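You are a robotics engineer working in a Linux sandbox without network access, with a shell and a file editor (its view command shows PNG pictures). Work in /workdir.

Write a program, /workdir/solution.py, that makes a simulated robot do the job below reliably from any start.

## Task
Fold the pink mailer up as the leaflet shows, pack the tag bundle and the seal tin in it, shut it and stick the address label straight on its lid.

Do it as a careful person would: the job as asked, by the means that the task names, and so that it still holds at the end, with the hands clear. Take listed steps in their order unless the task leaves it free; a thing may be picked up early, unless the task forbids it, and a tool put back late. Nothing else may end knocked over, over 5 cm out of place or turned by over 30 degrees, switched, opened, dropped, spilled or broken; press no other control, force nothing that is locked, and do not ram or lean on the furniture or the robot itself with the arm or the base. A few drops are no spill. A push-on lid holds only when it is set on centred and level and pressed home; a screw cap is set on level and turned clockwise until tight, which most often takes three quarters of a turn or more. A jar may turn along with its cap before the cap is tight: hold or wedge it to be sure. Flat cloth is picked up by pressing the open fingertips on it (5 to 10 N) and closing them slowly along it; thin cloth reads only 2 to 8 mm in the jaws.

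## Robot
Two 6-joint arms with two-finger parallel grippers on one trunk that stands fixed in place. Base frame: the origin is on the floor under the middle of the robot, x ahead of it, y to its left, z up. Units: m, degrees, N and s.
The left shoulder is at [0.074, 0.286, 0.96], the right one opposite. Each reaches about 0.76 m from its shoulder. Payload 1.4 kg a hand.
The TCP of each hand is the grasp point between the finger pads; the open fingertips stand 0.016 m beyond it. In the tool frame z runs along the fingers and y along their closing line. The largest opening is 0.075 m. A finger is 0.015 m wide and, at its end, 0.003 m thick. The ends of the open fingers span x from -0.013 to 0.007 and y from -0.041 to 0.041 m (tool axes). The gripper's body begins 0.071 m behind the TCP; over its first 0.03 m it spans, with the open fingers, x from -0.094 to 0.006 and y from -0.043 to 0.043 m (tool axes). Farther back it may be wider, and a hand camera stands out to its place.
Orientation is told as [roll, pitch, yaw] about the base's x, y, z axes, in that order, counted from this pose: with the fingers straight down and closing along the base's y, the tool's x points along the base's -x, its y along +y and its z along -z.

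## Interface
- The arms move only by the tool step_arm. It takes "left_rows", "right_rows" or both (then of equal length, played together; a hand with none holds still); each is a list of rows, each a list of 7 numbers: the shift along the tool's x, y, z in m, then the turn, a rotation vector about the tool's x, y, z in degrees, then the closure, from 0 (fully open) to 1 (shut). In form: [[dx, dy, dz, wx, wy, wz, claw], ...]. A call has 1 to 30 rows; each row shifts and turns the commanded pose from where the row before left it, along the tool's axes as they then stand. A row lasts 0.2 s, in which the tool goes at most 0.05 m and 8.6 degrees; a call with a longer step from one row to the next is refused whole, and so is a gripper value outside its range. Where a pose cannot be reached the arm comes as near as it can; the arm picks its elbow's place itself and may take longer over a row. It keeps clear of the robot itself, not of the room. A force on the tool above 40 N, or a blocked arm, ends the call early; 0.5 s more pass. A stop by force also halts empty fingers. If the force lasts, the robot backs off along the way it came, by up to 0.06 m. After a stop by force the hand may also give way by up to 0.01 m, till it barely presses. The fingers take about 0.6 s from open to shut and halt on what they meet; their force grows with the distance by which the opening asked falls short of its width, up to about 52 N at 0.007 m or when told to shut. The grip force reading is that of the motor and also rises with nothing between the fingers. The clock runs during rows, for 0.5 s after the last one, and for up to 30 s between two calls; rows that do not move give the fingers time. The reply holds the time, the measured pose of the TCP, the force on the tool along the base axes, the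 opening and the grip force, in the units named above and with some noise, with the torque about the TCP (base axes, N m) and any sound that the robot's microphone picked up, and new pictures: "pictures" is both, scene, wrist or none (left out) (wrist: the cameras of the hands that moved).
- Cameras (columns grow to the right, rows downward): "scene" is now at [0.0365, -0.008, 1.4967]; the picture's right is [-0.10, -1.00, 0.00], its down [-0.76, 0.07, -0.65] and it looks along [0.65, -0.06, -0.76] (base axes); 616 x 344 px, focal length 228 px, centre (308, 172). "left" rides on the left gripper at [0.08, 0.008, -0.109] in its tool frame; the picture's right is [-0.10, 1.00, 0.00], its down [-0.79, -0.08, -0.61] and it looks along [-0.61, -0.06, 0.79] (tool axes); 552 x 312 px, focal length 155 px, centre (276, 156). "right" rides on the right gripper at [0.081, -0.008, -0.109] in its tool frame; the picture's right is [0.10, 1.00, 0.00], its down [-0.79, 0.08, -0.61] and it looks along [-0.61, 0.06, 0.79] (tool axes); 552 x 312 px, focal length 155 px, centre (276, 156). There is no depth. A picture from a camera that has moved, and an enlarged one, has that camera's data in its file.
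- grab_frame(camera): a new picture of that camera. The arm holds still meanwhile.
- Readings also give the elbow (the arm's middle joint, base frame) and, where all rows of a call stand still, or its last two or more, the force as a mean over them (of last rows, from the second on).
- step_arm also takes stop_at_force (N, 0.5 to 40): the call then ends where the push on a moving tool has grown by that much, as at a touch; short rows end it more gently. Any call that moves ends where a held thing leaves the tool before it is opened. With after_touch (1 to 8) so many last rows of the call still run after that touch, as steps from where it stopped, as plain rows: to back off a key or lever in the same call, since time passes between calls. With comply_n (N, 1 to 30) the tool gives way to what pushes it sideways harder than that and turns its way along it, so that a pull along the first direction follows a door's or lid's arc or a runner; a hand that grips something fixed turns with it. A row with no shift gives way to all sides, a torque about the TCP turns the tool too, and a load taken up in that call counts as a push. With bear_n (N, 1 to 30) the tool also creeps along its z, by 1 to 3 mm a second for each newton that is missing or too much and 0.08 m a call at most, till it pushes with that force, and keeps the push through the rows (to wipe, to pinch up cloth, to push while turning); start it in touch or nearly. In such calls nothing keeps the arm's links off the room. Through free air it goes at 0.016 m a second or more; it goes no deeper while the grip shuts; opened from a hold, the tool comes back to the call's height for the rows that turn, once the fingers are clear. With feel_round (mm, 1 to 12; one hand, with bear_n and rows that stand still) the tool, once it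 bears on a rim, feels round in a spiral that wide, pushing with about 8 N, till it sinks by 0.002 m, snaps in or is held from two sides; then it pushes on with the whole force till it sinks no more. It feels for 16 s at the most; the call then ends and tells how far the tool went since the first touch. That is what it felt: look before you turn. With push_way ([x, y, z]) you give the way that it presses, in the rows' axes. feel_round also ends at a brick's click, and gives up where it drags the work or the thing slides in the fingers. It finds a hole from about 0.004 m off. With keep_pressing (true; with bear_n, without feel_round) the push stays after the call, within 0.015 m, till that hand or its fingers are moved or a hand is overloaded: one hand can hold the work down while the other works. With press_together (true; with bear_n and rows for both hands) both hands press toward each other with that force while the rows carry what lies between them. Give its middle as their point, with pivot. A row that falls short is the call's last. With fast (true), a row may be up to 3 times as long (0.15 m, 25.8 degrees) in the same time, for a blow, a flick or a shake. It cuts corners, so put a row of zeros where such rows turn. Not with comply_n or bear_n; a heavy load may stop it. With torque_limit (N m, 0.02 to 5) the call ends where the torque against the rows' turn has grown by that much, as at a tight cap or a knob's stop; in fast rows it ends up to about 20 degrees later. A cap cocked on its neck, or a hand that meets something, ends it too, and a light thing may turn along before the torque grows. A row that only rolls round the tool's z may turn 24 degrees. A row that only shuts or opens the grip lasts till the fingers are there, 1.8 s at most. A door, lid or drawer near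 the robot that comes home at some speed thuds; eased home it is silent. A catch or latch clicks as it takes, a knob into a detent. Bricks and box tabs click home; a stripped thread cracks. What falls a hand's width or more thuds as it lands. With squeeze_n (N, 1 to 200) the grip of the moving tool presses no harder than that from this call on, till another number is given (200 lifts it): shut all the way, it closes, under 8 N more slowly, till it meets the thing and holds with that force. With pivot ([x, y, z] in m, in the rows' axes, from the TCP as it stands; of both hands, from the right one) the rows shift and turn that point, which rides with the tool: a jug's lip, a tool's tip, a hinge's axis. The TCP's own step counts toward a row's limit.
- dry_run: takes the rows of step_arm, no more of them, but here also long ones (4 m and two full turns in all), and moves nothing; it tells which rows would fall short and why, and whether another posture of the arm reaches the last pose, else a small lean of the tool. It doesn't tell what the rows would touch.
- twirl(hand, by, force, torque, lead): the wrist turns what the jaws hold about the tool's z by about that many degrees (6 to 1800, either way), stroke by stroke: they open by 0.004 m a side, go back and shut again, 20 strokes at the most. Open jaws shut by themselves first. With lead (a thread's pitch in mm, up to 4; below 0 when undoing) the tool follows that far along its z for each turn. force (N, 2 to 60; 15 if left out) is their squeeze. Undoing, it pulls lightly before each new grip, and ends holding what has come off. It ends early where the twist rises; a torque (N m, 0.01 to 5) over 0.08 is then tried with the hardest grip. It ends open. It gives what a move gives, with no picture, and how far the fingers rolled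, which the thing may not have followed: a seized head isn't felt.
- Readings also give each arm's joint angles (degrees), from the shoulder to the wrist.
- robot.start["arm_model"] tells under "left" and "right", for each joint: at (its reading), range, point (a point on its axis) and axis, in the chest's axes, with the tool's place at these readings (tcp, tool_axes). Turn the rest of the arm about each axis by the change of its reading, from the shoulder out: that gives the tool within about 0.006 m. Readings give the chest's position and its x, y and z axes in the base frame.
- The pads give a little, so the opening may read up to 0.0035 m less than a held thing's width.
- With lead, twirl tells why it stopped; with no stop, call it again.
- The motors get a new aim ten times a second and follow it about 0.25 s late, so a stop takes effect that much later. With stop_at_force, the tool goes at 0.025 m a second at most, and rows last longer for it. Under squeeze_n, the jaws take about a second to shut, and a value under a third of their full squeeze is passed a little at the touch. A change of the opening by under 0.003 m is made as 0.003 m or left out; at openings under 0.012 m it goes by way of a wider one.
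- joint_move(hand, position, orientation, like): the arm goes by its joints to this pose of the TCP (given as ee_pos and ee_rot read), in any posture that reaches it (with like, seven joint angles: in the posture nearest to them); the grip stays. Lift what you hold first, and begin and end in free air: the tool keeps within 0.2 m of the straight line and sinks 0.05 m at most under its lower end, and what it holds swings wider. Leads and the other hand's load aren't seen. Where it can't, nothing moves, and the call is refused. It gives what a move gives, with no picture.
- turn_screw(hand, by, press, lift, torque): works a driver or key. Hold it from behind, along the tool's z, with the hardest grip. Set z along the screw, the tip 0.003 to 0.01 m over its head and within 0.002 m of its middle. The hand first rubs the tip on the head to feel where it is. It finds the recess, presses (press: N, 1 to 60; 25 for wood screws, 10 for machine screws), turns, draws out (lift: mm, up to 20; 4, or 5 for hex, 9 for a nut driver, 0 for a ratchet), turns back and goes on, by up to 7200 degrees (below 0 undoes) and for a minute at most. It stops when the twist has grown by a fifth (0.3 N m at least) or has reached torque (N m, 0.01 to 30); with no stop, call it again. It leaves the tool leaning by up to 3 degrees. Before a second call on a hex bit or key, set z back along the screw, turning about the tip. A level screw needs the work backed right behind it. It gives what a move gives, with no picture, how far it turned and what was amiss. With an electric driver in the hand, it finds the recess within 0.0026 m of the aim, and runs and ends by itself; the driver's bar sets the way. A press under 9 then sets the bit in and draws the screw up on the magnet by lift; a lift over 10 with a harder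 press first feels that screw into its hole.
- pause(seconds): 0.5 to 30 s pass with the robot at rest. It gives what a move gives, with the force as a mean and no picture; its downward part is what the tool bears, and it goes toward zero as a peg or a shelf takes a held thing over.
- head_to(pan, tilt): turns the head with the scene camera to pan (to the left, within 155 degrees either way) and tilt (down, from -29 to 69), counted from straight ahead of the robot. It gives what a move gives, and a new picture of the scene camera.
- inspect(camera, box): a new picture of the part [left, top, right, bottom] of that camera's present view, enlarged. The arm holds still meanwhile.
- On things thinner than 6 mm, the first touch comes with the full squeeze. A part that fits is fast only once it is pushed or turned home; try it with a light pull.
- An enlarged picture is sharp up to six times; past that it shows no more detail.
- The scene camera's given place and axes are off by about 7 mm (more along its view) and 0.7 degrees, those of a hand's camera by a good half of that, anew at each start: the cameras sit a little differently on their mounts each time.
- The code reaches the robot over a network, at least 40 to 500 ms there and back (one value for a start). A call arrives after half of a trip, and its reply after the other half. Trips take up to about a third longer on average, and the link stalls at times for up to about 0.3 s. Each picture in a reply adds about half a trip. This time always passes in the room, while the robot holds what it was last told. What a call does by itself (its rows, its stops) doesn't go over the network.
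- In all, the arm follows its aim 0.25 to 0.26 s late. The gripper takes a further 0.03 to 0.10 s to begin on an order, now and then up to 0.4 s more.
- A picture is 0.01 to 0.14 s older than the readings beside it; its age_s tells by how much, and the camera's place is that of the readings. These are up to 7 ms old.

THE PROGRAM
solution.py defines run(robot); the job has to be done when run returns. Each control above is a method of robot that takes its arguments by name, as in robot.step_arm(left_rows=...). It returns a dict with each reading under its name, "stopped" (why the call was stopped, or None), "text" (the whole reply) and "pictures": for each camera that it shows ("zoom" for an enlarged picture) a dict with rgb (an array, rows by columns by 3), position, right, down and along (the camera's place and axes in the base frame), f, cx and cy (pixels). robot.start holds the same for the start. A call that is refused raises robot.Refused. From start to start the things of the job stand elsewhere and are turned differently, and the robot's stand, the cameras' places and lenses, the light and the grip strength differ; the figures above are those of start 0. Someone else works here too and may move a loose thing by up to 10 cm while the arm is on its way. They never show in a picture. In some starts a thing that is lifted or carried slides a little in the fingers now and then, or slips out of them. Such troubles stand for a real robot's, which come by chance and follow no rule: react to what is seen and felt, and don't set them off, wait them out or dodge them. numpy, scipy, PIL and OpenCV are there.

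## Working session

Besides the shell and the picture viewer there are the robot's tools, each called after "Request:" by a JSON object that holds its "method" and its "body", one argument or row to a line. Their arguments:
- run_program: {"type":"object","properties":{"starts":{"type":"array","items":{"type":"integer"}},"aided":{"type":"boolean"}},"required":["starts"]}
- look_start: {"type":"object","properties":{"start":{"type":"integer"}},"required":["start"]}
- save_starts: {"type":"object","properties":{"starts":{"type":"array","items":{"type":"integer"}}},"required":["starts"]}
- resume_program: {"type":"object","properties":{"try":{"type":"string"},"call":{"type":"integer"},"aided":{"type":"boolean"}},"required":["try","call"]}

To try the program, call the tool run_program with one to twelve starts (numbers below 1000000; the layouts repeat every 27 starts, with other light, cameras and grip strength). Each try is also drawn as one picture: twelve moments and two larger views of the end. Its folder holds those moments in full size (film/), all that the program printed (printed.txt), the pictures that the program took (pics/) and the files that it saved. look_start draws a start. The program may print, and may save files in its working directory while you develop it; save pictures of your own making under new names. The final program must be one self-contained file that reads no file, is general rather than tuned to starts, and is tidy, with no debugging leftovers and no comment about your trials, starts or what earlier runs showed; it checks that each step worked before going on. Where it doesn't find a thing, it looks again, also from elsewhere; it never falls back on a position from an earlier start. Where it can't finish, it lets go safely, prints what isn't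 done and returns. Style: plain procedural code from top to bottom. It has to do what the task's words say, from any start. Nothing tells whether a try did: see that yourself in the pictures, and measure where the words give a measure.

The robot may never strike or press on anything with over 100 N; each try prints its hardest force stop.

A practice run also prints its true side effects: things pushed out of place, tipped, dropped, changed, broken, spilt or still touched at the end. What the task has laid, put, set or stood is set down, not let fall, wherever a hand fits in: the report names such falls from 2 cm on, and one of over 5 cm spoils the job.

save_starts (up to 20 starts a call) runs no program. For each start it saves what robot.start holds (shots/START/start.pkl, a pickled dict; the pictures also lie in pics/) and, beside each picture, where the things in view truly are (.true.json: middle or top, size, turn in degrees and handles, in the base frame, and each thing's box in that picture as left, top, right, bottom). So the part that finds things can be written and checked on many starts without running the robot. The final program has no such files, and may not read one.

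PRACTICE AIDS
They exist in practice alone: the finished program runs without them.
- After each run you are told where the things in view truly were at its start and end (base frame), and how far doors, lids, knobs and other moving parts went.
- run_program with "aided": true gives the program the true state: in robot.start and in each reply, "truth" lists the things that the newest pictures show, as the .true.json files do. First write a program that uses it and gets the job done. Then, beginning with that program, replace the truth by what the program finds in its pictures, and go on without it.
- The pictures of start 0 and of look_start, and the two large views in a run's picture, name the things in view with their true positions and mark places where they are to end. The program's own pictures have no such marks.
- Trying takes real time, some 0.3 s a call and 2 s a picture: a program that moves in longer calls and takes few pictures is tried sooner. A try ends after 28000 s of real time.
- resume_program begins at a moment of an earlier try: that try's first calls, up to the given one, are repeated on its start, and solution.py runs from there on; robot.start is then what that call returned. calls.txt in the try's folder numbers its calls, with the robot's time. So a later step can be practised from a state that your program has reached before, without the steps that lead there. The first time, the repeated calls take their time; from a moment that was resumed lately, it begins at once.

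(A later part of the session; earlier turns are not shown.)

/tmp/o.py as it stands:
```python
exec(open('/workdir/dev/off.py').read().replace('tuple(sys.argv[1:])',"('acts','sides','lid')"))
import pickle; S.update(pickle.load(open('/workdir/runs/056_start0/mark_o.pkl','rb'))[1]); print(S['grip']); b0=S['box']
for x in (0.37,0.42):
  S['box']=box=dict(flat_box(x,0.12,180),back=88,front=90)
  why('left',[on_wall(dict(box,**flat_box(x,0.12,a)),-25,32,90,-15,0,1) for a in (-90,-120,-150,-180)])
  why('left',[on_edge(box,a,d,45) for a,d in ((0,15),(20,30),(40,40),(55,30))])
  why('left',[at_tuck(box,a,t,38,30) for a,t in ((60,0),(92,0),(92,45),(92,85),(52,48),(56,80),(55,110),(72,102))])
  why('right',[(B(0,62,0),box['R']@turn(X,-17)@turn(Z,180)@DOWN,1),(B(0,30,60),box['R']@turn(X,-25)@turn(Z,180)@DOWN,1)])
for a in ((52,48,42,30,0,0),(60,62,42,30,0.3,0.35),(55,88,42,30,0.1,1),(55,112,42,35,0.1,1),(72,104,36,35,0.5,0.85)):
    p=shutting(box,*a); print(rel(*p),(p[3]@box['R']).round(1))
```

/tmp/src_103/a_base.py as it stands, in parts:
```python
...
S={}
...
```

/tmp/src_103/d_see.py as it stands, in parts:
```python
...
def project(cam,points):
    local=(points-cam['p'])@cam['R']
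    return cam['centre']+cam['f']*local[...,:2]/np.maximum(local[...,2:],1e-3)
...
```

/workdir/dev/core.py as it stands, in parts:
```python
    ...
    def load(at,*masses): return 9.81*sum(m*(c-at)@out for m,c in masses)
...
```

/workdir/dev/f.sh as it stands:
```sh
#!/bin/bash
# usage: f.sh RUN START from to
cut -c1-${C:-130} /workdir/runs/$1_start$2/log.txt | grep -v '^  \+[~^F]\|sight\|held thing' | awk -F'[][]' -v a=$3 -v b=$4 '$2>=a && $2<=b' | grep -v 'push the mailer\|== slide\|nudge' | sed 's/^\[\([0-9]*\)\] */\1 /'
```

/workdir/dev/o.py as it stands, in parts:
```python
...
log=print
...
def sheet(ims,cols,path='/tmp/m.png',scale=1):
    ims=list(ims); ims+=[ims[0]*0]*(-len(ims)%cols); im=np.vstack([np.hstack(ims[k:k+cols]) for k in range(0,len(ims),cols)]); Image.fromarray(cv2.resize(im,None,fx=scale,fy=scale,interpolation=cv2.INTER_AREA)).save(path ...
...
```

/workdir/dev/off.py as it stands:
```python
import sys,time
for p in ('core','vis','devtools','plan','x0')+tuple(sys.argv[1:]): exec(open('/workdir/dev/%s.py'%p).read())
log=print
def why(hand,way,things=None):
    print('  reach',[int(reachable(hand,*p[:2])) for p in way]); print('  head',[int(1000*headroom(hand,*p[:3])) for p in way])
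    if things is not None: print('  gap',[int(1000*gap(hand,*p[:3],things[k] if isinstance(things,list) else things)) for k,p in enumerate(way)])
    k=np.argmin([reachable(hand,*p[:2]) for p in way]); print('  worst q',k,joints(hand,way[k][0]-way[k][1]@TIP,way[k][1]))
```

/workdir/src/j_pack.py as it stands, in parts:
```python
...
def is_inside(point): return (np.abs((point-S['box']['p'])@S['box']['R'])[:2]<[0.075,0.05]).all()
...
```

```bash
cd /workdir; C=300 dev/f.sh 104 120 384 492
```

```text
385 look (379 227 -81 t0) 0.77 T(377 231 751 -82 t0)  lid -13 LG 8/12
385 #### tag  t=934 real=1603
386 == pack the tag bundle
386 == move the mailer into place
386 move the mailer cost 0.0
390 grip left front [-0.025 -0.088  0.   ] opening 0.0016
396 look (393 142 -86 t0) 0.72 T(391 145 751 -87 t0)  lid -14 LG 8
400 direct 13.5
400 pack the tag bundle cost 13.5
409 touch right -8
409 land [-0.839 -1.073 -0.   ] [ 5.135  4.1   -0.   ]
413 touch right 0
414 load tag bundle 0.0437
415 load tag bundle 0.0429
416 look (393 142 -86 t0) 0.72 T(391 145 751 -87 t0)  lid ?/-13 LG 8/12
421 load tag bundle 0.0413
422 touch right -2
427 look (393 142 -86 t0) 0.70 T(391 145 751 -87 t0)  lid -14 LG 8/13
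428 == pack the tag bundle
436 SHORT row 22: the arm would meet the robot's body; short by 0.002 m and 4.0 deg
437 SHORT row 7: the arm would meet the robot's body; short by 0.002 m and 4.0 deg
438 STOP ["right hand out of reach, approached as far as the arm can: row 13 (row 13: the arm would meet the robot's body; short by 0.004 m and 8.0 degrees)"]
438 SNAG pack the tag bundle : the arms were stopped: out of reach
443 SHORT row 1: the arm would meet the robot's body; short by 0.004 m and 2.0 deg
444 SHORT row 1: the arm would meet the robot's body; short by 0.004 m and 2.0 deg
448 look (393 142 -86 t0) 0.70 T(391 145 751 -87 t0)  lid -14 LG 8/12
449 == pack the tag bundle
457 SHORT row 22: the arm would meet the robot's body; short by 0.003 m and 4.0 deg
458 SHORT row 10: the arm would meet the robot's body; short by 0.002 m and 4.0 deg
459 STOP ["right hand out of reach, approached as far as the arm can: row 16 (row 16: the arm would meet the robot's body; short by 0.005 m and 8.0 degrees)"]
459 SNAG pack the tag bundle : the arms were stopped: out of reach
464 SHORT row 1: the arm would meet the robot's body; short by 0.003 m and 2.0 deg
465 SHORT row 1: the arm would meet the robot's body; short by 0.003 m and 2.0 deg
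469 look (393 142 -86 t0) 0.71 T(391 145 751 -87 t0)  lid -14 LG 8
470 == pack the tag bundle
478 SHORT row 21: the arm would meet the robot's body; short by 0.001 m and 3.0 deg
479 SHORT row 7: the arm would meet the robot's body; short by 0.002 m and 4.0 deg
480 STOP ["right hand out of reach, approached as far as the arm can: row 13 (row 13: the arm would meet the robot's body; short by 0.004 m and 8.0 degrees)"]
480 SNAG pack the tag bundle : the arms were stopped: out of reach
485 SHORT row 1: the arm would meet the robot's body; short by 0.004 m and 2.0 deg
486 SHORT row 1: the arm would meet the robot's body; short by 0.004 m and 2.0 deg
490 look (393 142 -86 t0) 0.72 T(391 145 751 -87 t0)  lid -14 LG 8/14
491 FAILED         ^^^^^^^^^^^^^^^^^^^^^^^^^^^^^^^^^^^^^
```

```bash
cd /workdir; grep -n '^\[42[2-9]\]\|^\[43[0-8]\]' runs/104_start120/log.txt | cut -c1-250; ls runs/104_start120 | head -80 | tr '\n' ' '; ls runs/104_start120/pics | tail -40 | tr '\n' ' '; cat dev/o.py; cat dev/mont.py
```

```text
153:[422] touch right -2
154:[427]   look (393 142 -86 t0) 0.70 T(391 145 751 -87 t0)  lid -14 LG 8/13
155:[428]   sight tag bundle [397. 171. 766.] 12 0.53 (array([394., 174., 761.]), 10.0, 0)
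156:[428] == pack the tag bundle
157:[429]   sight address label [ 404. -249.  834.] 18 1.48 (array([ 398., -248.,  834.]), 19.0, 0)
158:[432]   sight address label [ 401. -254.  834.] 17 1.28 (array([ 398., -248.,  834.]), 19.0, 0)
159:[432]   sight tag bundle [385. 168. 766.] 37 0.00 (array([394., 174., 761.]), 10.0, 0)
160:[432]   sight tag bundle [ 386. -386.  774.] 101 0.16 (array([394., 174., 761.]), 10.0, 0)
161:[432]   sight tag bundle [485. 171. 765.] 58 0.46 (array([394., 174., 761.]), 10.0, 0)
162:[432]   sight tag bundle [ 395. -425.  774.] 108 0.35 (array([394., 174., 761.]), 10.0, 0)
163:[432]   sight seal tin [ 454. -411.  776.] 0 1.45 (array([ 451., -407.,  767.]), 19.0, 0)
164:[435]   sight address label [ 396. -253.  834.] 20 1.29 (array([ 398., -248.,  834.]), 19.0, 0)
165:[435]   sight tag bundle [324. 110. 766.] -9 0.00 (array([394., 174., 761.]), 10.0, 0)
166:[435]   sight tag bundle [ 489. -361.  774.] 121 0.12 (array([394., 174., 761.]), 10.0, 0)
167:[435]   sight tag bundle [297. 269. 765.] -9 0.00 (array([394., 174., 761.]), 10.0, 0)
168:[435]   sight tag bundle [ 408. -443.  774.] 37 0.40 (array([394., 174., 761.]), 10.0, 0)
169:[435]   sight seal tin [ 449. -409.  776.] 0 1.64 (array([ 451., -407.,  767.]), 19.0, 0)
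170:[436] SHORT row 22: the arm would meet the robot's body; short by 0.002 m and 4.0 deg
171:[437] SHORT row 7: the arm would meet the robot's body; short by 0.002 m and 4.0 deg
172:[438] STOP ["right hand out of reach, approached as far as the arm can: row 13 (row 13: the arm would meet the robot's body; short by 0.004 m and 8.0 degrees)"]
173:[438] SNAG pack the tag bundle : the arms were stopped: out of reach
calls.txt film film.png log.txt look070.pkl look075.pkl look087.pkl look099.pkl look112.pkl look132.pkl look147.pkl look164.pkl look172.pkl look182.pkl look201.pkl look218.pkl look237.pkl look257.pkl look274.pkl look293.pkl look309.pkl look343.pkl look358.pkl look385.pkl look396.pkl look416.pkl look427.pkl look448.pkl look469.pkl look490.pkl mark_back.pkl mark_bleft.pkl mark_bright.pkl mark_fleft.pkl mark_fright.pkl mark_front.pkl mark_half.pkl mark_lean.pkl mark_over.pkl mark_ready.pkl mark_sleft.pkl mark_sright.pkl mark_tag.pkl pics printed.txt raw.txt sight386.pkl sight397.pkl sight400.pkl sight405.pkl sight428.pkl sight429.pkl sight432.pkl sight435.pkl sight449.pkl sight450.pkl sight453.pkl sight456.pkl sight470.pkl sight471.pkl sight474.pkl sight477.pkl sight491.pkl solution.py survey.pkl v070_001_look.jpg v074_002_room.jpg v075_003_look.jpg v087_004_look.jpg v099_005_look.jpg v112_006_look.jpg v119_007_seesaw.jpg v121_008_seesaw.jpg v123_009_seesaw.jpg v132_010_look.jpg v147_011_look.jpg v164_012_look.jpg v172_013_look.jpg v182_014_look.jpg v201_015_look.jpg 460_right.json 460_right.png 471_zoom.json 471_zoom.png 483_zoom.json 483_zoom.png 484_zoom.json 484_zoom.png 485_zoom.json 485_zoom.png 488_right.json 488_right.png 491_right.json 491_right.png 505_zoom.json 505_zoom.png 506_zoom.json 506_zoom.png 507_zoom.json 507_zoom.png 510_right.json 510_right.png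 513_right.json 513_right.png 526_zoom.json 526_zoom.png 527_zoom.json 527_zoom.png 528_zoom.json 528_zoom.png 531_right.json 531_right.png 535_right.json 535_right.png 548_zoom.json 548_zoom.png 549_zoom.json 549_zoom.png 550_scene.json 550_scene.png import sys,time,pickle,glob,json,os
from PIL import Image
for p in sorted(glob.glob('/workdir/src/*.py')): exec(compile(open(p).read(),p,'exec'))
np.set_printoptions(precision=3,suppress=True,linewidth=190)
log=print
def mark(*a): pass
def draw(box,cam,k=1):
    im=cv2.resize(np.ascontiguousarray(cam['rgb']),None,fx=k,fy=k,interpolation=cv2.INTER_CUBIC)
    for u in visible_borders(box,cam)[1]: cv2.circle(im,tuple(np.round((u+0.5)*k-0.5).astype(int)),1,(0,255,0),-1)
    return im
def sheet(ims,cols,path='/tmp/m.png',scale=1):
    ims=list(ims); ims+=[ims[0]*0]*(-len(ims)%cols); im=np.vstack([np.hstack(ims[k:k+cols]) for k in range(0,len(ims),cols)]); Image.fromarray(cv2.resize(im,None,fx=scale,fy=scale,interpolation=cv2.INTER_AREA)).save(path)
def why(hand,way,things=None):
    print('  reach',[int(reachable(hand,*p[:2])) for p in way]); print('  head',[int(1000*headroom(hand,*p[:3])) for p in way])
    if things is not None: print('  gap',[int(1000*gap(hand,*p[:3],things[k] if isinstance(things,list) else things)) for k,p in enumerate(way)])
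    k=np.argmin([reachable(hand,*p[:2]) for p in way]); print('  worst q',k,joints(hand,way[k][0]-way[k][1]@TIP,way[k][1]))
def log_if(*a): pass
def restore(f):
    n,tag,st=pickle.load(open(f,'rb')); S.update(st); S.setdefault('tried',[]); S.setdefault('refused',[])
def rel(p,R,*_): return '(%d,%d,%d l%d,%d x%d,%d,%d)'%(*((p-S['box']['p'])@S['box']['R']*1000),*(-R[:,2]@S['box']['R']*10)[:2].round(),*(R[:,0]@S['box']['R']*10).round())
def pic(f):
    j=json.load(open(f[:-4]+'.json')); j['rgb']=np.array(Image.open(f).convert('RGB')); return camera(j)
import sys
from PIL import Image, ImageDraw
def mont(files,out,cols=2,scale=1.0):
    import os; files=[f for f in files if os.path.exists(f)]; ims=[Image.open(f).convert("RGB") for f in files]
    w=max(i.width for i in ims); h=max(i.height for i in ims)
    w=int(w*scale);h=int(h*scale)
    rows=(len(ims)+cols-1)//cols
    M=Image.new('RGB',(w*cols,h*rows))
    for k,(i,f) in enumerate(zip(ims,files)):
        i=i.resize((int(i.width*scale),int(i.height*scale)),Image.LANCZOS)
        d=ImageDraw.Draw(i); t=f.split('/')[-1][:-4]; d.rectangle([0,0,6*len(t)+4,11],fill='black'); d.text((2,0),t,fill='yellow')
        M.paste(i,((k%cols)*w,(k//cols)*h))
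    M.save(out)
if __name__=='__main__':
    mont(sys.argv[3:],'/tmp/m.png',int(sys.argv[1]),float(sys.argv[2]))
```

```bash
cd /workdir; cat src/d_see.py src/g_room.py
```

```text
#= Fitting the mailer to a picture
def camera(picture):
    axes=Rotation.from_matrix(np.array([picture['right'],picture['down'],picture['along']]).T).as_matrix()
    return dict(p=np.array(picture['position'],float),R=axes,f=picture['f'],centre=np.array([picture['cx'],picture['cy']])-0.5,rgb=picture['rgb'])
def shifted(cam,change,about):
    """The camera moved by change[:3] and turned by change[3:] about a point."""
    R=rotation(change[3:6])
    return dict(cam,R=R@cam['R'],p=about+R@(cam['p']-about)+change[:3])
def project(cam,points):
    local=(points-cam['p'])@cam['R']
    return cam['centre']+cam['f']*local[...,:2]/np.maximum(local[...,2:],1e-3)
def blur(image,sigma): return cv2.GaussianBlur(image,(0,0),sigma)
def tints(rgb):
    """Red and blue against green, less the cast that shows on the wood, and the brightness."""
    r,g,b=cv2.split(blur(rgb.astype('f4'),0.7)); red,blue,light=(r-g)/(r+g+20),(b-g)/(b+g+20),(r+g+b)/3
    wood=(red-blue>0.28)&(red+blue<0)&(light>55); cast=float(np.median((red+blue)[wood]))/2+0.043 if wood.mean()>0.02 else 0
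    return red-cast,blue-cast,light
def lines(image,floor):
    """Edges as doubled-angle vectors, so that both flanks of a thin line add up."""
    dy,dx=np.gradient(image)
    return np.dstack([dx*dx-dy*dy,2*dx*dy])/(dx*dx+dy*dy+floor**2)[...,None]
def prepared(cam):
    """The camera with its picture sorted into pink card, wood, edges and what the robot hides."""
    red,blue,light=tints(cam['rgb']); magenta=np.clip(red+blue,-0.12,0.16)
    pink=ramp(magenta,0.02,0.08)*ramp(red,0.01,0.05)*ramp(light,15,30)
    wood=ramp(red-blue,0.14,0.24)*ramp(-magenta,-0.02,0.02)*ramp(light,35,55)
    near=cv2.dilate(blur(pink,1),np.ones((7,7)))[...,None]; edges=(lines(np.log(light+15),0.045)+lines(pink,0.15))*near
    robot=cv2.morphologyEx((cam.get('robot',0)*(pink+wood<0.4)).astype('u1'),cv2.MORPH_OPEN,np.ones((3,3)))
    return dict(cam,pink=pink,wood=wood,magenta=magenta,edges=blur(edges,0.8),wide_edges=blur(edges,2)*1.5,worth=(pink-0.25-0.75*wood)*(1-robot),hidden=cv2.dilate(robot,np.ones((7,7))))
def silhouette(placed,cam,shrink=1):
    mask=np.zeros(np.array(cam['rgb'].shape[:2])//shrink,'u1')
    for name,(R,p) in placed.items():
        corners=PANELS[name]['outline']@R.T+p
        if ((corners-cam['p'])@cam['R'][:,2]).min()>0.01: cv2.fillPoly(mask,[np.round(((project(cam,corners)+0.5)/shrink-0.5)*16).astype('i4')],1,shift=4)
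    return mask
def border_points(box,cam):
    """The panels' rotations and shifts, and their borders on the faces toward the camera."""
    R,p=map(np.array,zip(*frames(box).values())); facing=R[:,:,2]*np.sign(np.sum(R[:,:,2]*(cam['p']-p),1))[:,None]
    return R,p,np.einsum('nij,nj->ni',R[OWNER],BORDER)+(p+facing*CARD/2)[OWNER]
def visible_borders(box,cam):
    """The border points that show as edges: indices, pixels, outward normals, length in pixels."""
    R,p,points=border_points(box,cam); eye=np.einsum('kji,kj->ki',R,cam['p']-p)[:,None]; rays=(points-cam['p'])@R
    share=-eye[...,2]/(rays[...,2]+1e-9); hidden=((share>0)&(share<0.9985)&(panel_at(eye+share[...,None]*rays)==np.arange(len(R))[:,None])).any(0)
    uv=project(cam,points); outward=np.einsum('nij,nj->ni',R[OWNER],OUTWARD)
    along=project(cam,points+0.001*np.cross(R[OWNER,:,2],outward))-uv; length=np.linalg.norm(along,axis=1)+1e-9
    normal=along[:,::-1]*[1,-1]/length[:,None]; normal*=np.sign(np.sum(normal*(project(cam,points+0.001*outward)-uv),1))[:,None]
    smooth=(BEYOND>=0)&(np.sum(R[OWNER,:,2]*R[BEYOND,:,2],1)>0.9); height,width=cam['pink'].shape
    inside=(uv>4).all(1)&(uv<[width-5,height-5]).all(1)&((points-cam['p'])@cam['R'][:,2]>0.03)
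    i=np.flatnonzero(inside&~hidden&~smooth); i=i[cam['hidden'][tuple(uv[i,::-1].astype(int).T)]==0]
    return i,uv[i],normal[i],length[i]*np.where(BEYOND[i]<0,6,3)
def edge_strength(edges,uv,normal):
    pixel=np.round(uv).astype(int); found=edges[np.clip(pixel[...,1],0,len(edges)-1),np.clip(pixel[...,0],0,edges.shape[1]-1)]
    return found[...,0]*(normal[...,0]**2-normal[...,1]**2)+found[...,1]*2*normal[...,0]*normal[...,1]
def likeness(box,cam):
    """How well a state of the mailer explains the picture's pink area and edges."""
    _,uv,normal,length=visible_borders(box,cam); cell=tuple((uv[:,::-1]/2).astype(int).T)
    # Borders that fall on one another share the edge that they lie on.
    crowd=np.zeros(np.array(cam['pink'].shape)//2,'f4'); np.add.at(crowd,cell,length); length=length/np.maximum(1,blur(crowd,1.6)[cell]*2)
    return length@(np.minimum(edge_strength(cam['wide_edges'],uv,normal),0.7)-0.22)+0.12*cv2.sumElems(silhouette(frames(box),cam)*cam['worth'])[0]
def matches(box,cam,reach,inner):
    """For each visible border point, the nearest edge of the picture across it."""
    i,uv,normal,_=visible_borders(box,cam); mask=silhouette(frames(box),cam).astype('f4'); steps=np.arange(-reach-4,reach+4.1,0.5)
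    outline=(sample(mask,uv+2.5*normal)<0.1)&(sample(mask,uv+5*normal)<0.1)&(sample(mask,uv-2.5*normal)>0.9)
    path=uv[:,None]+steps[:,None]*normal[:,None]; magenta,pink,wood=(sample(cam[k],path) for k in ('magenta','pink','wood'))
    drop=(magenta[:,6:-10]-magenta[:,10:-6])/0.15*pink[:,2:-14]*(1-pink[:,14:-2])*(0.5*inner+wood[:,14:-2])
    strength=np.where(outline[:,None],drop,0.6*inner*edge_strength(cam['edges'],path[:,8:-8],normal[:,None]))
    steps=steps[8:-8]; peak=np.argmax(strength*(1-0.4*(steps/reach)**2),1); weight=np.maximum(strength,0)**2*(np.abs(steps-steps[peak,None])<1.6)
    offset=weight@steps/(weight.sum(1)+1e-9); good=strength.max(1)>0.25
    return dict(i=i[good],uv=(uv+offset[:,None]*normal)[good],normal=normal[good],weight=np.where(outline,1,0.4)[good],tried=int((outline|inner).sum()))
def fit(make,x,spread,reaches,inner=False):
    """Refine the numbers x, from which make() builds a mailer and a camera, on the edges."""
    x=np.array(x,float); spread=np.array(spread,float); first=x.copy(); identity=np.eye(len(x))
    def errors(x,found):
        box,cam=make(x)
        return np.sum((project(cam,border_points(box,cam)[2][found['i']])-found['uv'])*found['normal'],1)
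    for reach in reaches:
        found=matches(*make(x),reach,inner); error=errors(x,found); change=np.zeros(len(x))
        slopes=np.array([(errors(x+0.01*step,found)-error)/0.01 for step in np.diag(spread)]).T
        for scale in np.maximum(reach/np.array([2,4,8]),[1.2,1,0.8]):
            weight=found['weight']/(1+((error+slopes@change)/scale)**2)**2/max(scale,1.5)**2; certainty=slopes.T@(slopes*weight[:,None])+identity
            change=-np.linalg.solve(certainty,slopes.T@(weight*error)+(x-first)/spread)
        x=x+change*spread
    agreeing=int(np.sum(np.abs(error+slopes@change)<1.5))
    return x,dict(agreeing=agreeing,share=agreeing/max(found['tried'],1),doubt=np.sqrt(np.diag(np.linalg.inv(certainty)))*spread)
def slid(box,x,y,yaw): return dict(box,p=box['p']+[x,y,0],R=turn(Z,yaw)@box['R'])
def best_places(box,cam,reach,yaws):
    """For each turn of the mailer, the shift within reach at which its silhouette fits best."""
    worth=cv2.resize(cam['worth'],None,fx=0.25,fy=0.25,interpolation=cv2.INTER_AREA); middle=box['p']+0.03*Z
    per_metre=(project(cam,middle+0.01*np.array([X,Y]))-project(cam,middle))/0.01/4; pad=int(reach*np.abs(per_metre).max())+1
    padded=np.pad(worth,pad); shifts=np.dstack(np.meshgrid(*[np.arange(-pad,pad+1)]*2))@np.linalg.inv(per_metre); far=np.linalg.norm(shifts,axis=2)>reach; found=[]
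    for yaw in yaws:
        mask=silhouette(frames(slid(box,0,0,yaw)),cam,4).astype('f4'); score=cv2.matchTemplate(padded,mask,cv2.TM_CCORR)-1e6*far
        found.append((score.max(),slid(box,*shifts.reshape(-1,2)[score.argmax()],yaw)))
    return [state for _,state in sorted(found,key=lambda f:-f[0])]
def scanned(box,cam,name,angles,merit,onward=None):
    """The best angle for one crease; the onward crease may bend back to make up for it."""
    states=[dict(box,**{name:angle}) for angle in [box[name],*angles]]
    if onward: states+=[dict(box,**{name:box[name]+step,onward:box[onward]-share*step}) for step in (-30,-24,-18,-12,-6,6,12,18) for share in (0.7,1,1.3)]
    return max(states,key=merit)
def refined(box,cam,spreads,reaches):
    def make(x): return dict(tipped(slid(box,*x[:3]),x[3]),**dict(zip(CREASES,x[4:]))),cam
    x,quality=fit(make,[0,0,0,0]+[box[n] for n in CREASES],spreads,reaches,True)
    return make(x)[0],quality
def estimate(guesses,cam,moved,tilt=0.01):
    """The state of the mailer in a picture. The creases that were moved may have any angle."""
    guess=guesses[0]; free=sorted((n for n in CREASES if n not in S['locked'] and (n in moved or guess[n] or not n.endswith(('rim','lining')))),key=lambda n:n not in moved)
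    spreads=[0.02,0.02,5,tilt]+[6 if n in moved else 3 if n in free else 0.01 for n in CREASES]; onward={'back':'lid','lid':'tuck'}; results=[]
    def merit(box): return likeness(box,cam)-sum((0.1 if n in moved else 0.3 if guess[n] else 0.6)*abs(box[n]-guess[n])+max(0,min(0,guess[n])-box[n]-3) for n in free)
    def improved(box,names,step):
        for name in names:
            angles=np.arange(min(0,guess[name])-12,126,step) if name in moved else box[name]+step*np.array([-4,-3,-2,-1,1,2,3,4])
            box=scanned(box,cam,name,angles,merit,onward.get(name) if box[name]>10 else None)
        box=max([box]+best_places(box,cam,0.02,(-6,-3,0,3,6))[:2],key=merit)
        return refined(box,cam,spreads,(8,5,3))
    rough=[improved(box,[n for n in free if n in moved or abs(guess[n])>12],6) for box in guesses+best_places(guess,cam,0.04,range(-18,19,3))[:1]]
    box,quality=max(rough,key=lambda option:merit(option[0]))
    for step in (6,3): box,quality=improved(box,free,step)
    return dict(box,**{n:0 for n in free if abs(box[n])<7 and (n!='lid' or box['back']<66)}),quality
#= Finding the things on the desk
BOARD_TOP=DESK+0.009
FEEDER_TOP=BOARD_TOP+0.075
def rectangle(left,right,near,far): return np.array([(left,near),(right,near),(right,far),(left,far)])/1000
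def disc(radius): return np.array([turn(Z,a)[:2,0] for a in range(0,360,15)])*radius/1000
def grid(centre,half,cell,z):
    steps=np.arange(-round(half/cell),round(half/cell)+1)*cell
    return np.dstack(np.broadcast_arrays(centre[0]+steps[:,None],centre[1]+steps,z))
def overhead(cam,image,points):
    """What an image of this camera shows at a grid of points."""
    uv=project(cam,points).astype('f4'); fine=np.linalg.norm(uv[len(uv)//2,1+len(uv)//2]-uv[len(uv)//2,len(uv)//2])
    return cv2.remap(blur(image.astype('f4'),max(0.3,fine/2.5)),uv,None,cv2.INTER_LINEAR)
def stencil(outline,hole,yaw,cell,size):
    """A kernel that averages over an outline, without its hole."""
    mask=np.zeros((2*size+1,2*size+1),'u1')
    for corners,value in ((outline,255),(hole,0)):
        if corners is not None: cv2.fillPoly(mask,[np.round(((corners@turn(Z,yaw)[:2,:2].T/cell*(1-0.5*cell/np.abs(corners).max())+size)[:,::-1])*16).astype('i4')],value,cv2.LINE_AA,4)
    return (mask/mask.sum()).astype('f4')
def colours(cam):
    """Maps of the parts of a picture that have each colour, whatever the light."""
    red,blue,light=tints(cam['rgb']); wood=cam['wood']>0.5
    warmth,usual=(np.percentile((red-blue)[wood],70),np.median(light[wood])) if wood.mean()>0.03 else (0.38,115)
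    cool,light,teal=warmth-red+blue,light/usual,ramp(-red,0.02,0.14)*ramp(-blue,-0.16,-0.08)
    white=ramp(cool,0.2,0.34)*ramp(light,0.8,1.25)*(1-cam['pink']); cream=ramp(cool,0.19,0.3)*ramp(light,0.6,1)*(1-cam['pink'])*(1-teal)
    pale=ramp(-red-blue,-0.14,-0.09)*ramp(red,-0.06,0)*(1-cam['wood'])*ramp(light,0.4,0.7)
    return dict(white=white,cream=cream,pale=pale,dark=ramp(-light,-0.85,-0.6),teal=teal,star=cam['pink']*ramp(blur(cream,4),0.1,0.25))
# Each thing's symmetry, and its looks from above as (colour, weight, outline, hole).
LOOKS={'label':(360,[('white',1,rectangle(-30,30,-42.5,42.5),None),('white',-0.6,rectangle(-38,38,-50,50),rectangle(-30,30,-42.5,42.5)),('dark',0.7,rectangle(-58,58,-16,98),rectangle(-32,32,-44,44))]),
'tag bundle':(180,[('cream',1,rectangle(-38,38,-21,21),None),('cream',-1,rectangle(-46,46,-29,29),rectangle(-38,38,-21,21)),('star',2.2,rectangle(-18,18,-10,10),None),('star',-2.2,rectangle(-34,34,-19,19),rectangle(-20,20,-12,12))]),
'seal tin':(1,[('teal',2.2,disc(21),None),('teal',-2.2,disc(32),disc(23))])}
LOOKS['stuck label']=(180,[(colour,1.3*np.sign(weight),*area) for colour,weight,*area in LOOKS['label'][1][:2]])
LOOKS['packed tag bundle']=(180,[('pale',1.3*weight,*area) for _,weight,*area in LOOKS['tag bundle'][1][:2]])
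def search(name,cam,centre,half,cell,yaws):
    layers=LOOKS[name][1]; size=int(max(np.linalg.norm(layer[2],axis=1).max() for layer in layers)/cell)+2; points=grid(centre,half+size*cell,cell,centre[2])
    maps=colours(cam); views={colour:overhead(cam,maps[colour],points) for colour,*_ in layers}; points=points[size:-size,size:-size]; options=[]
    for yaw in yaws:
        score=sum(weight*cv2.matchTemplate(views[colour],stencil(outline,hole,yaw,cell,size),cv2.TM_CCORR) for colour,weight,outline,hole in layers)
        score=blur(score,0.002/cell); options.append((-score.max(),dict(p=points.reshape(-1,3)[score.argmax()],R=turn(Z,yaw),score=score.max())))
    return cheapest(options)[1]
def locate(name,cam,centre,half):
    """The place near centre that looks most like this thing, with a score near 1 if it is there."""
    symmetry=LOOKS[name][0]; rough=search(name,cam,centre,half,0.003,range(0,symmetry,10))
    return search(name,cam,rough['p'],0.008,0.001,heading(rough['R'])+np.arange(-9,10,1.5)*(symmetry>1) if symmetry>1 else [0])
def placed(thing,points): return thing['p']+points@thing['R'].T
def block(xs,ys,zs): return np.array([(x,y,z) for x in xs for y in ys for z in zs],float)/1000
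def place_feeder(label):
    """Note the feeder, which stands under the label's inner end, and the label's sticky free end."""
    sides=np.linspace(-60,60,9); points=block(sides,sides+41,(0,-20,-40,-60)); shell=(np.abs(points[:,:2]-[0,0.041]).max(1)>0.059)|(points[:,2]==0)
    end=np.r_[block(range(-36,37,12),[-26],[0]),block(range(-30,31,10),[-42],[0])]
    S.update(label=label,feeder=thick(placed(label,points[shell]),0.002),sticky=placed(label,end)); S['room']=np.r_[S['fixed'],S['feeder'],thick(S['sticky'],0.003)]
def front_edge(cam):
    """The desk's front edge, as its inward normal and that normal's product with its points."""
    light=tints(cam['rgb'])[2]; top=cam['wood']*ramp(light/np.median(light[cam['wood']>0.5]),0.55,0.75)
    points=grid((0.45,0),0.45,0.002,DESK)[50:250,50::3]; wood,pink=overhead(cam,top,points),overhead(cam,cam['pink'],points); found=[]
    for j in range(wood.shape[1]):
        i=np.argmax(np.convolve(wood[:,j],np.ones(15)/15,'valid')>0.8)
        if i>10 and pink[i-10:i+5,j].mean()<0.2 and wood[i-10:i-4,j].max()<0.3: found.append(points[i+8,j]-X*0.002*(wood[i-6:i+9,j].sum()-0.5))
    if len(found)<12: raise RuntimeError('found no edge of the desk')
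    found=np.array(found); pairs=np.random.default_rng(0).integers(len(found),size=(200,2))
    normals=[unit(np.cross(found[max(pair)]-found[min(pair)],Z)) for pair in pairs if pair[0]!=pair[1]]; starts=[found[a] for a,b in pairs if a!=b]
    on_line=max((np.abs((found-start)@normal)<0.003 for normal,start in zip(normals,starts)),key=np.sum)
    slope,at=np.polyfit(found[on_line,1],found[on_line,0],1); normal=unit([1,-slope,0])
    # A dark moulding carries the top on beyond the veneer.
    return normal,normal[0]*at-0.057
def inside_edge(points): return points@S['edge'][0]-S['edge'][1]
def on_board(points,margin=0.):
    local=(points-S['label']['p'])@S['label']['R']
    return (np.abs(local[...,0])<0.087-margin)&(np.abs(local[...,1]+0.045)<0.162-margin)
def map_desk(cam):
    """Note how much room each place on the desk has, and where things stand in the hands' way."""
    points=grid((0.4,0),0.7,0.005,DESK); label=S['label']
    bare=(overhead(cam,cam['wood'],points)>0.4)|(overhead(cam,cv2.dilate(silhouette(frames(S['box']),cam),np.ones((7,7))),points)>0.1)|(inside_edge(points)<0.2)
    clutter=cv2.morphologyEx((~bare).astype('u1'),cv2.MORPH_OPEN,np.ones((4,4)))>0
    # The board's things hide the desk behind them, but nothing stands there.
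    shade=np.zeros(cam['pink'].shape,'u1'); corners=placed(label,np.r_[block((-90,90),(-210,120),(-84,-55)),block((-65,65),(-45,105),[0])])
    cv2.fillConvexPoly(shade,cv2.convexHull(project(cam,corners).astype('i4')),1); clutter&=overhead(cam,cv2.dilate(shade,np.ones((5,5))),points)<0.1
    S['space']=distance_transform_edt(~(clutter|on_board(points)))*0.005
    rim=points[(np.abs(distance_transform_edt(clutter)-3)<0.5)&(np.abs(points[...,1])<0.62)&(points[...,0]<0.82)]; rim=rim[np.unique(np.round(rim/0.035),axis=0,return_index=True)[1]]
    S['fixed']=np.concatenate([thick(rim+Z*z+X*0.2*z,0.02) for z in (0.02,0.07,0.12,0.17,0.22)])
    place_feeder(label)
def space(places):
    """The distance to the nearest thing on the desk, from places given as x + iy."""
    return sample(S['space'],np.stack([places.imag+0.7,places.real+0.3],-1)/0.005)
def snapshot(centre=None,half=0.):
    """A picture of the head camera: all of it, or enlarged to what lies within half of centre."""
    if centre is None: picture=S['robot'].grab_frame(camera='scene')['pictures']['scene']
    else: picture=enlarged(centre,half)
    cam=shifted(camera(picture),*S['head flaw'])
    return prepared(dict(cam,robot=robot_in(cam)))
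def robot_in(cam):
    """A generous mask of where the arms and their mounting plate show in a picture."""
    mask=np.zeros(cam['rgb'].shape[:2],'u1'); cv2.fillConvexPoly(mask,project(cam,block((60,160),(-450,450),[865])[[0,1,3,2]]).astype('i4'),1)
    for hand in HANDS:
        balls=shape(hand,*where(hand),S[hand]['claw']); sizes=cam['f']*(balls[:,3]*1.4+0.016)/np.maximum((balls[:,:3]-cam['p'])@cam['R'][:,2],0.1)
        for (u,v),size in zip(np.clip(project(cam,balls[:,:3]),-9999,9999),sizes): cv2.circle(mask,(int(u),int(v)),int(size),1,-1)
    return mask
def enlarged(centre,half):
    cam=S['head']; height,width=cam['rgb'].shape[:2]; tall=np.clip(cam['f']*half/((centre-cam['p'])@cam['R'][:,2]),height/12,height/2); size=np.array([tall*width/height,tall])
    middle=np.clip(project(cam,centre),size,[width,height]-size)
    return S['robot'].inspect(camera='scene',box=[int(v) for v in (*(middle-size),*(middle+size))])['pictures']['zoom']
def middle_of(box,cam):
    """Where to point the head camera, and how widely, to see all of the mailer."""
    points=card(box)[:,:3]; uv=project(cam,points); low,high=uv.min(0),uv.max(0); depth=(box['p']-cam['p'])@cam['R'][:,2]
    return cam['p']+depth*cam['R']@[*((low+high)/2-cam['centre'])/cam['f'],1],max((high-low)*[0.56,1])/2*depth/cam['f']+0.045
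def find_mailer(box,cam,swing=180):
    """Where on the desk a mailer in this state lies, turned by swing at most, from a wide picture."""
    points=grid((0.42,0.05),0.5,0.005,DESK); pink=cv2.morphologyEx((overhead(cam,cam['pink'],points)>0.5).astype('u1'),cv2.MORPH_OPEN,np.ones((5,5)))
    count,patches,sizes,_=cv2.connectedComponentsWithStats(pink)
    if count<2: raise RuntimeError('cannot see the mailer')
    centre=points[patches==1+sizes[1:,cv2.CC_STAT_AREA].argmax()].mean(0); box=dict(box,p=box['p']*Z+centre*[1,1,0])
    options=[refined(state,cam,[0.03,0.03,8,0.01]+[0.01]*len(CREASES),(6,4,3))[0] for state in best_places(box,cam,0.16,range(-swing,swing,5))[:6]]
    return max(options,key=lambda state:likeness(state,cam))
```

```bash
cd /workdir; python3 - <<'E'
import glob,re
rows=[]
for d in sorted(glob.glob('runs/10[34]_*')+glob.glob('runs/09[678]_*')):
    L=open(d+'/log.txt').read().split('\n'); out=[]
    for l in L:
        m=re.match(r'\[(\d+)\]\s+sight (tag bundle|seal tin) \[([^\]]*)\] (-?\d+) ([-\d.]+) \(array\(\[([^\]]*)\]',l)
        if m:
            p=[float(x) for x in m[3].split()]; t=[float(x) for x in m[6].split(',')]
            if p[1]>50 and p[0]<470 and p[2]<770: out.append('%s%s:%s'%(m[2][0], 'IN' if t[1]>50 and t[2]<765 else 'no',m[5]))
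    print(d[5:],' '.join(out)[:200])
E
python3 - <<'E'
exec(open('/workdir/dev/o.py').read())
r=pickle.load(open('/workdir/runs/104_start120/sight428.pkl','rb')); print(type(r),len(r),[type(x) for x in r])
E
grep -n "def log_sight" -A8 dev/*.py | head -20
```

```text
096_start28 tno:0.13 tIN:0.86 sno:0.00 tIN:0.86 sIN:1.48
096_start30 tno:0.07 tno:0.07 tIN:0.91 sno:0.00 tIN:0.91 sIN:1.46
096_start32 tno:0.06 tno:0.06 tIN:0.93 sno:0.00 tIN:0.93 sIN:1.65
096_start33 
096_start35 tno:0.10 tno:0.11 tno:0.10 tno:0.10
096_start36 tno:0.15 tno:0.15 tno:0.15 tno:0.15
096_start37 tno:0.13 tIN:0.84 tIN:0.84 sIN:1.48
096_start41 tno:0.08 tIN:0.95 tIN:0.95 sIN:1.52
096_start45 tno:0.19 tIN:0.90 tIN:0.90 sIN:1.30
096_start46 tno:0.19 tIN:0.92 tIN:0.92 sIN:1.57
096_start47 tno:0.09 tIN:0.90 sno:0.00 tIN:0.90 sIN:1.41
096_start50 tno:0.32 tIN:0.82 tIN:0.81 sIN:1.35
097_start56 tno:0.09 tIN:0.95 tIN:0.95 sIN:1.41
097_start58 tno:0.11 tno:0.06 tno:0.06 tno:0.06 tno:0.06
097_start61 tno:0.06 tIN:0.71 sno:0.00 tIN:0.71 sIN:1.36
097_start65 
097_start66 tno:0.10 tIN:0.98 sno:0.00 tIN:0.98 sno:1.16
097_start67 
097_start69 tno:0.09 tIN:0.69 sno:0.00 tIN:0.69 sno:1.06
097_start71 tno:0.08 tIN:0.92 sno:0.00 tIN:0.92 sIN:1.55
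097_start75 tno:0.22 tno:1.63 tno:1.18 tno:1.16 tno:1.18 tno:1.41 tno:1.19 tno:1.08 tno:0.19 tno:0.60 tno:0.19 tno:0.19 tno:0.19
097_start76 tno:0.04 tIN:0.92 sno:0.00 tIN:0.92 sIN:1.69
097_start78 
097_start80 tno:0.05 tno:0.05 tno:0.05 tno:0.05 tno:0.05
098_start106 tno:0.08 tIN:0.96 sno:0.00 tIN:0.96 sIN:1.49
098_start58 tno:0.10 tIN:0.94 tIN:0.94 tIN:0.93 tIN:0.93 tIN:0.93
098_start65 tno:0.08 tno:0.08 tIN:0.95 sno:0.00 tIN:0.95 sno:0.00 tIN:0.95 sIN:1.52
098_start67 tno:0.08 tno:0.08 tno:0.08 tno:0.08 tno:0.08
098_start75 tno:0.20 tno:0.14 tno:0.15 tno:0.15 tno:0.15
098_start78 
098_start80 
098_start81 
098_start97 tno:0.06 tIN:0.93 sno:0.00 tIN:0.93 sIN:1.69
103_start108 tno:0.08 tIN:1.00 sno:0.00 tIN:1.00 sIN:1.36
103_start109 tno:0.06 tIN:0.93 tIN:0.93 sIN:1.64
103_start110 tno:0.08 tIN:0.92 tIN:0.92 sIN:1.64
103_start111 tno:0.07 tIN:0.91 sno:0.00 tIN:0.92 sIN:1.41
103_start112 tno:0.08 tIN:0.84 tIN:0.84 sIN:1.33
103_start113 tno:0.60 tIN:0.96 tIN:0.96 sIN:1.44
103_start114 
103_start115 tno:0.06 tno:0.06 tIN:0.99 sno:0.00 tIN:0.99 sIN:1.48
103_start116 tno:0.08 tIN:0.88 sno:0.00 tIN:0.88 sIN:1.52
103_start117 tno:0.07 tIN:0.87 tIN:0.87 sIN:1.47
103_start118 
103_start119 tno:0.48 tno:0.53 tno:0.48 tno:0.53 tno:0.48 tno:0.53 tno:0.48 tno:0.53 tno:0.48
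104_start120 tno:0.07 tIN:0.53 tIN:0.00 tIN:0.00 tIN:0.00 tIN:0.53 tIN:0.11 tIN:0.00 tIN:0.54 tIN:0.12 tIN:0.00 tIN:0.00 tIN:0.53
104_start121 tno:0.08 tIN:0.96 sno:0.00 tIN:0.96 sIN:1.45
104_start122 tno:0.08 tIN:0.77 sno:0.00 tIN:0.77 sIN:1.65
104_start123 tno:0.18 tIN:0.92 tIN:0.92 sIN:1.49
104_start124 tno:0.07 tIN:0.92 sno:0.00 tIN:0.92 sIN:1.42
104_start125 tno:0.10 tIN:0.95 tIN:0.95 sIN:1.47
104_start126 
104_start127 tno:0.07 tIN:0.96 tIN:0.96 sIN:1.63
104_start128 tno:0.15 tIN:0.95 tIN:0.95 sIN:1.67
104_start129 tno:0.08 tno:0.05 tno:0.05 tno:0.51 tno:0.05
104_start130 
104_start131 
<class 'dict'> 6 [<class 'str'>, <class 'str'>, <class 'str'>, <class 'str'>, <class 'str'>, <class 'str'>]
dev/hooks.py:66:def log_sight(name,cam,thing):
dev/hooks.py-67-    t=true_parts().get(name); log('  sight',name,(thing['p']*1000).round(),round(heading(thing['R'])),'%.2f'%thing['score'],t and ((np.array(t['centre'])*1000).round(),t['yaw'],t['tilt']))
dev/hooks.py-68-    im=np.array(cam['rgb'])
dev/hooks.py-69-    for u in project(cam,goods_balls(name,thing)[:,:3]-0.012*Z) if name in GOODS else project(cam,placed(thing,block((-30,0,30),(-42.5,0,42.5),[0]))): cv2.circle(im,tuple(np.round(np.clip(u,-999,9999)).astype(int)),1,(255,0,0),-1)
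dev/hooks.py-70-    save(im,'sight'); pickle.dump(dict(cam=light(cam),name=name,thing=thing,truth=DEV['truth'],label=S['label'],box=S['box']),open('sight%03d.pkl'%DEV['n'],'wb'))
dev/hooks.py-71-def log_label(tag):
dev/hooks.py-72-    cam=snapshot(S['box']['p']+0.06*Z,0.11); save(cam['rgb'],tag); T=true_parts(); t,m=T.get('address label'),T.get('pink mailer')
dev/hooks.py-73-    if t and m: log('  LABEL',tag,((np.array(t['centre'])-m['centre'])@turn(Z,m['yaw'])*1000).round(),'yaw',wrapped(t['yaw']-m['yaw'],180),'tilt',t['tilt'],t.get('foot_top_z'))
dev/hooks.py-74-def log_flaws(views,before,flaws,count):
--
dev/tags.py:2:def log_sight(*a): pass
dev/tags.py-3-import sys
dev/tags.py-4-DATA=[]
dev/tags.py-5-for f in sorted(glob.glob('/workdir/runs/0[89]*/sight*.pkl')):
dev/tags.py-6-    d=pickle.load(open(f,'rb')); T={t['name']:t for t in d['truth']}
dev/tags.py-7-    if d['name']!='tag bundle' or 'tag bundle' not in T or 'box' not in d: continue
dev/tags.py-8-    t=np.array(T['tag bundle']['centre']); cam=d['cam']; S.update(label=d['label'],box=d['box'])
dev/tags.py-9-    if is_inside(t) or not (20<project(cam,t)[0]<cam['rgb'].shape[1]-20 and 20<project(cam,t)[1]<cam['rgb'].shape[0]-20) or '36/sight525' in f or d['thing']['score']<0.8 and '097' in f or np.linalg.norm((d['thing']['p']-t)[:2])>0.04 and '097' in f: continue
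dev/tags.py-10-    DATA.append((f,d,t,T))
```

```bash
cd /workdir; cat > /tmp/t1.py <<'E'
exec(open('/workdir/dev/o.py').read())
def log_sight(*a): pass
ims=[]
for f in sorted(glob.glob('/workdir/runs/09[678]*/sight*.pkl')+glob.glob('/workdir/runs/10[34]*/sight*.pkl')):
    d=pickle.load(open(f,'rb')); T={t['name']:t for t in d['truth']}
    if d['name']!='tag bundle': continue
    S.update(label=d['label'],box=d['box']); cam=d['cam']
    if cam['p'][2]<1.3 or np.linalg.norm(project(cam,d['box']['p'])-cam['centre'])>40: continue
    t=T.get('tag bundle'); ins=bool(t and is_inside(np.array(t['centre']))); s=d['thing']['score']
    if (ins and s<0.8) or (not ins and s>0.3):
        print(f,ins,round(s,2),is_inside(d['thing']['p'])); im=cv2.resize(np.array(cam['rgb']),(616,344))[:,140:480].copy(); cv2.putText(im,'%s %.2f %s'%(f.split('/')[3],s,ins),(2,14),0,0.5,(255,255,0),1); ims.append((f.split('/')[3]+str(ins),im))
sheet(dict(ims).values(),4)
E
python3 /tmp/t1.py
```

```text
Traceback (most recent call last):
  File "/tmp/t1.py", line 12, in <module>
    sheet(dict(ims).values(),4)
    ~~~~~^^^^^^^^^^^^^^^^^^^^^^
  File "<string>", line 12, in sheet
IndexError: list index out of range
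```

View /tmp/m.png

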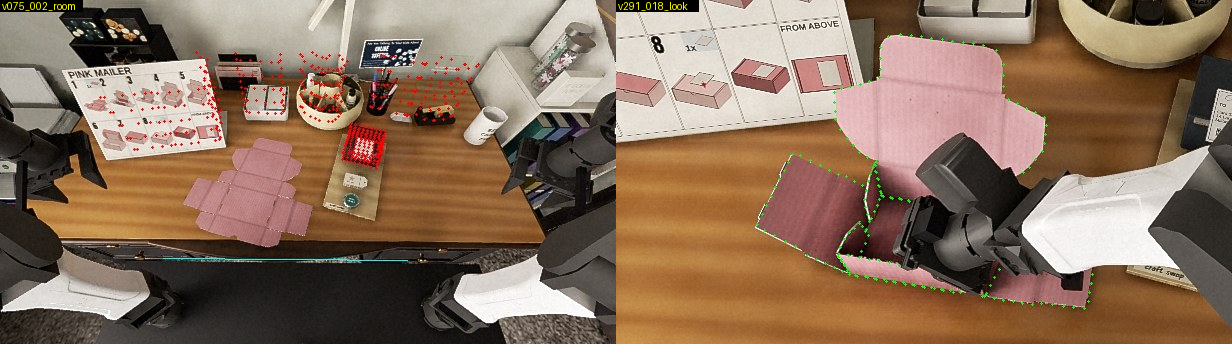

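```bash
cd /workdir; sed -i "s/-cam\['centre'\])>40/-np.array(cam['rgb'].shape[1::-1])\/2)>40/" /tmp/t1.py; python3 /tmp/t1.py
```

```text
/workdir/runs/096_start50/sight396.pkl False 0.32 False
/workdir/runs/097_start61/sight510.pkl True 0.71 True
/workdir/runs/097_start61/sight512.pkl True 0.71 True
/workdir/runs/097_start69/sight418.pkl True 0.69 True
/workdir/runs/097_start69/sight420.pkl True 0.69 True
/workdir/runs/103_start113/sight456.pkl False 0.6 False
/workdir/runs/103_start119/sight478.pkl False 0.48 False
/workdir/runs/103_start119/sight625.pkl False 0.53 False
/workdir/runs/103_start119/sight627.pkl False 0.48 False
/workdir/runs/103_start119/sight643.pkl False 0.53 False
/workdir/runs/103_start119/sight645.pkl False 0.48 False
/workdir/runs/103_start119/sight661.pkl False 0.53 False
/workdir/runs/103_start119/sight663.pkl False 0.48 False
/workdir/runs/103_start119/sight679.pkl False 0.53 False
/workdir/runs/103_start119/sight681.pkl False 0.48 False
/workdir/runs/104_start120/sight428.pkl True 0.53 True
/workdir/runs/104_start120/sight449.pkl True 0.53 True
/workdir/runs/104_start120/sight470.pkl True 0.54 True
/workdir/runs/104_start120/sight491.pkl True 0.53 True
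/workdir/runs/104_start122/sight433.pkl True 0.77 True
/workdir/runs/104_start122/sight435.pkl True 0.77 True
/workdir/runs/104_start129/sight483.pkl False 0.51 False
```

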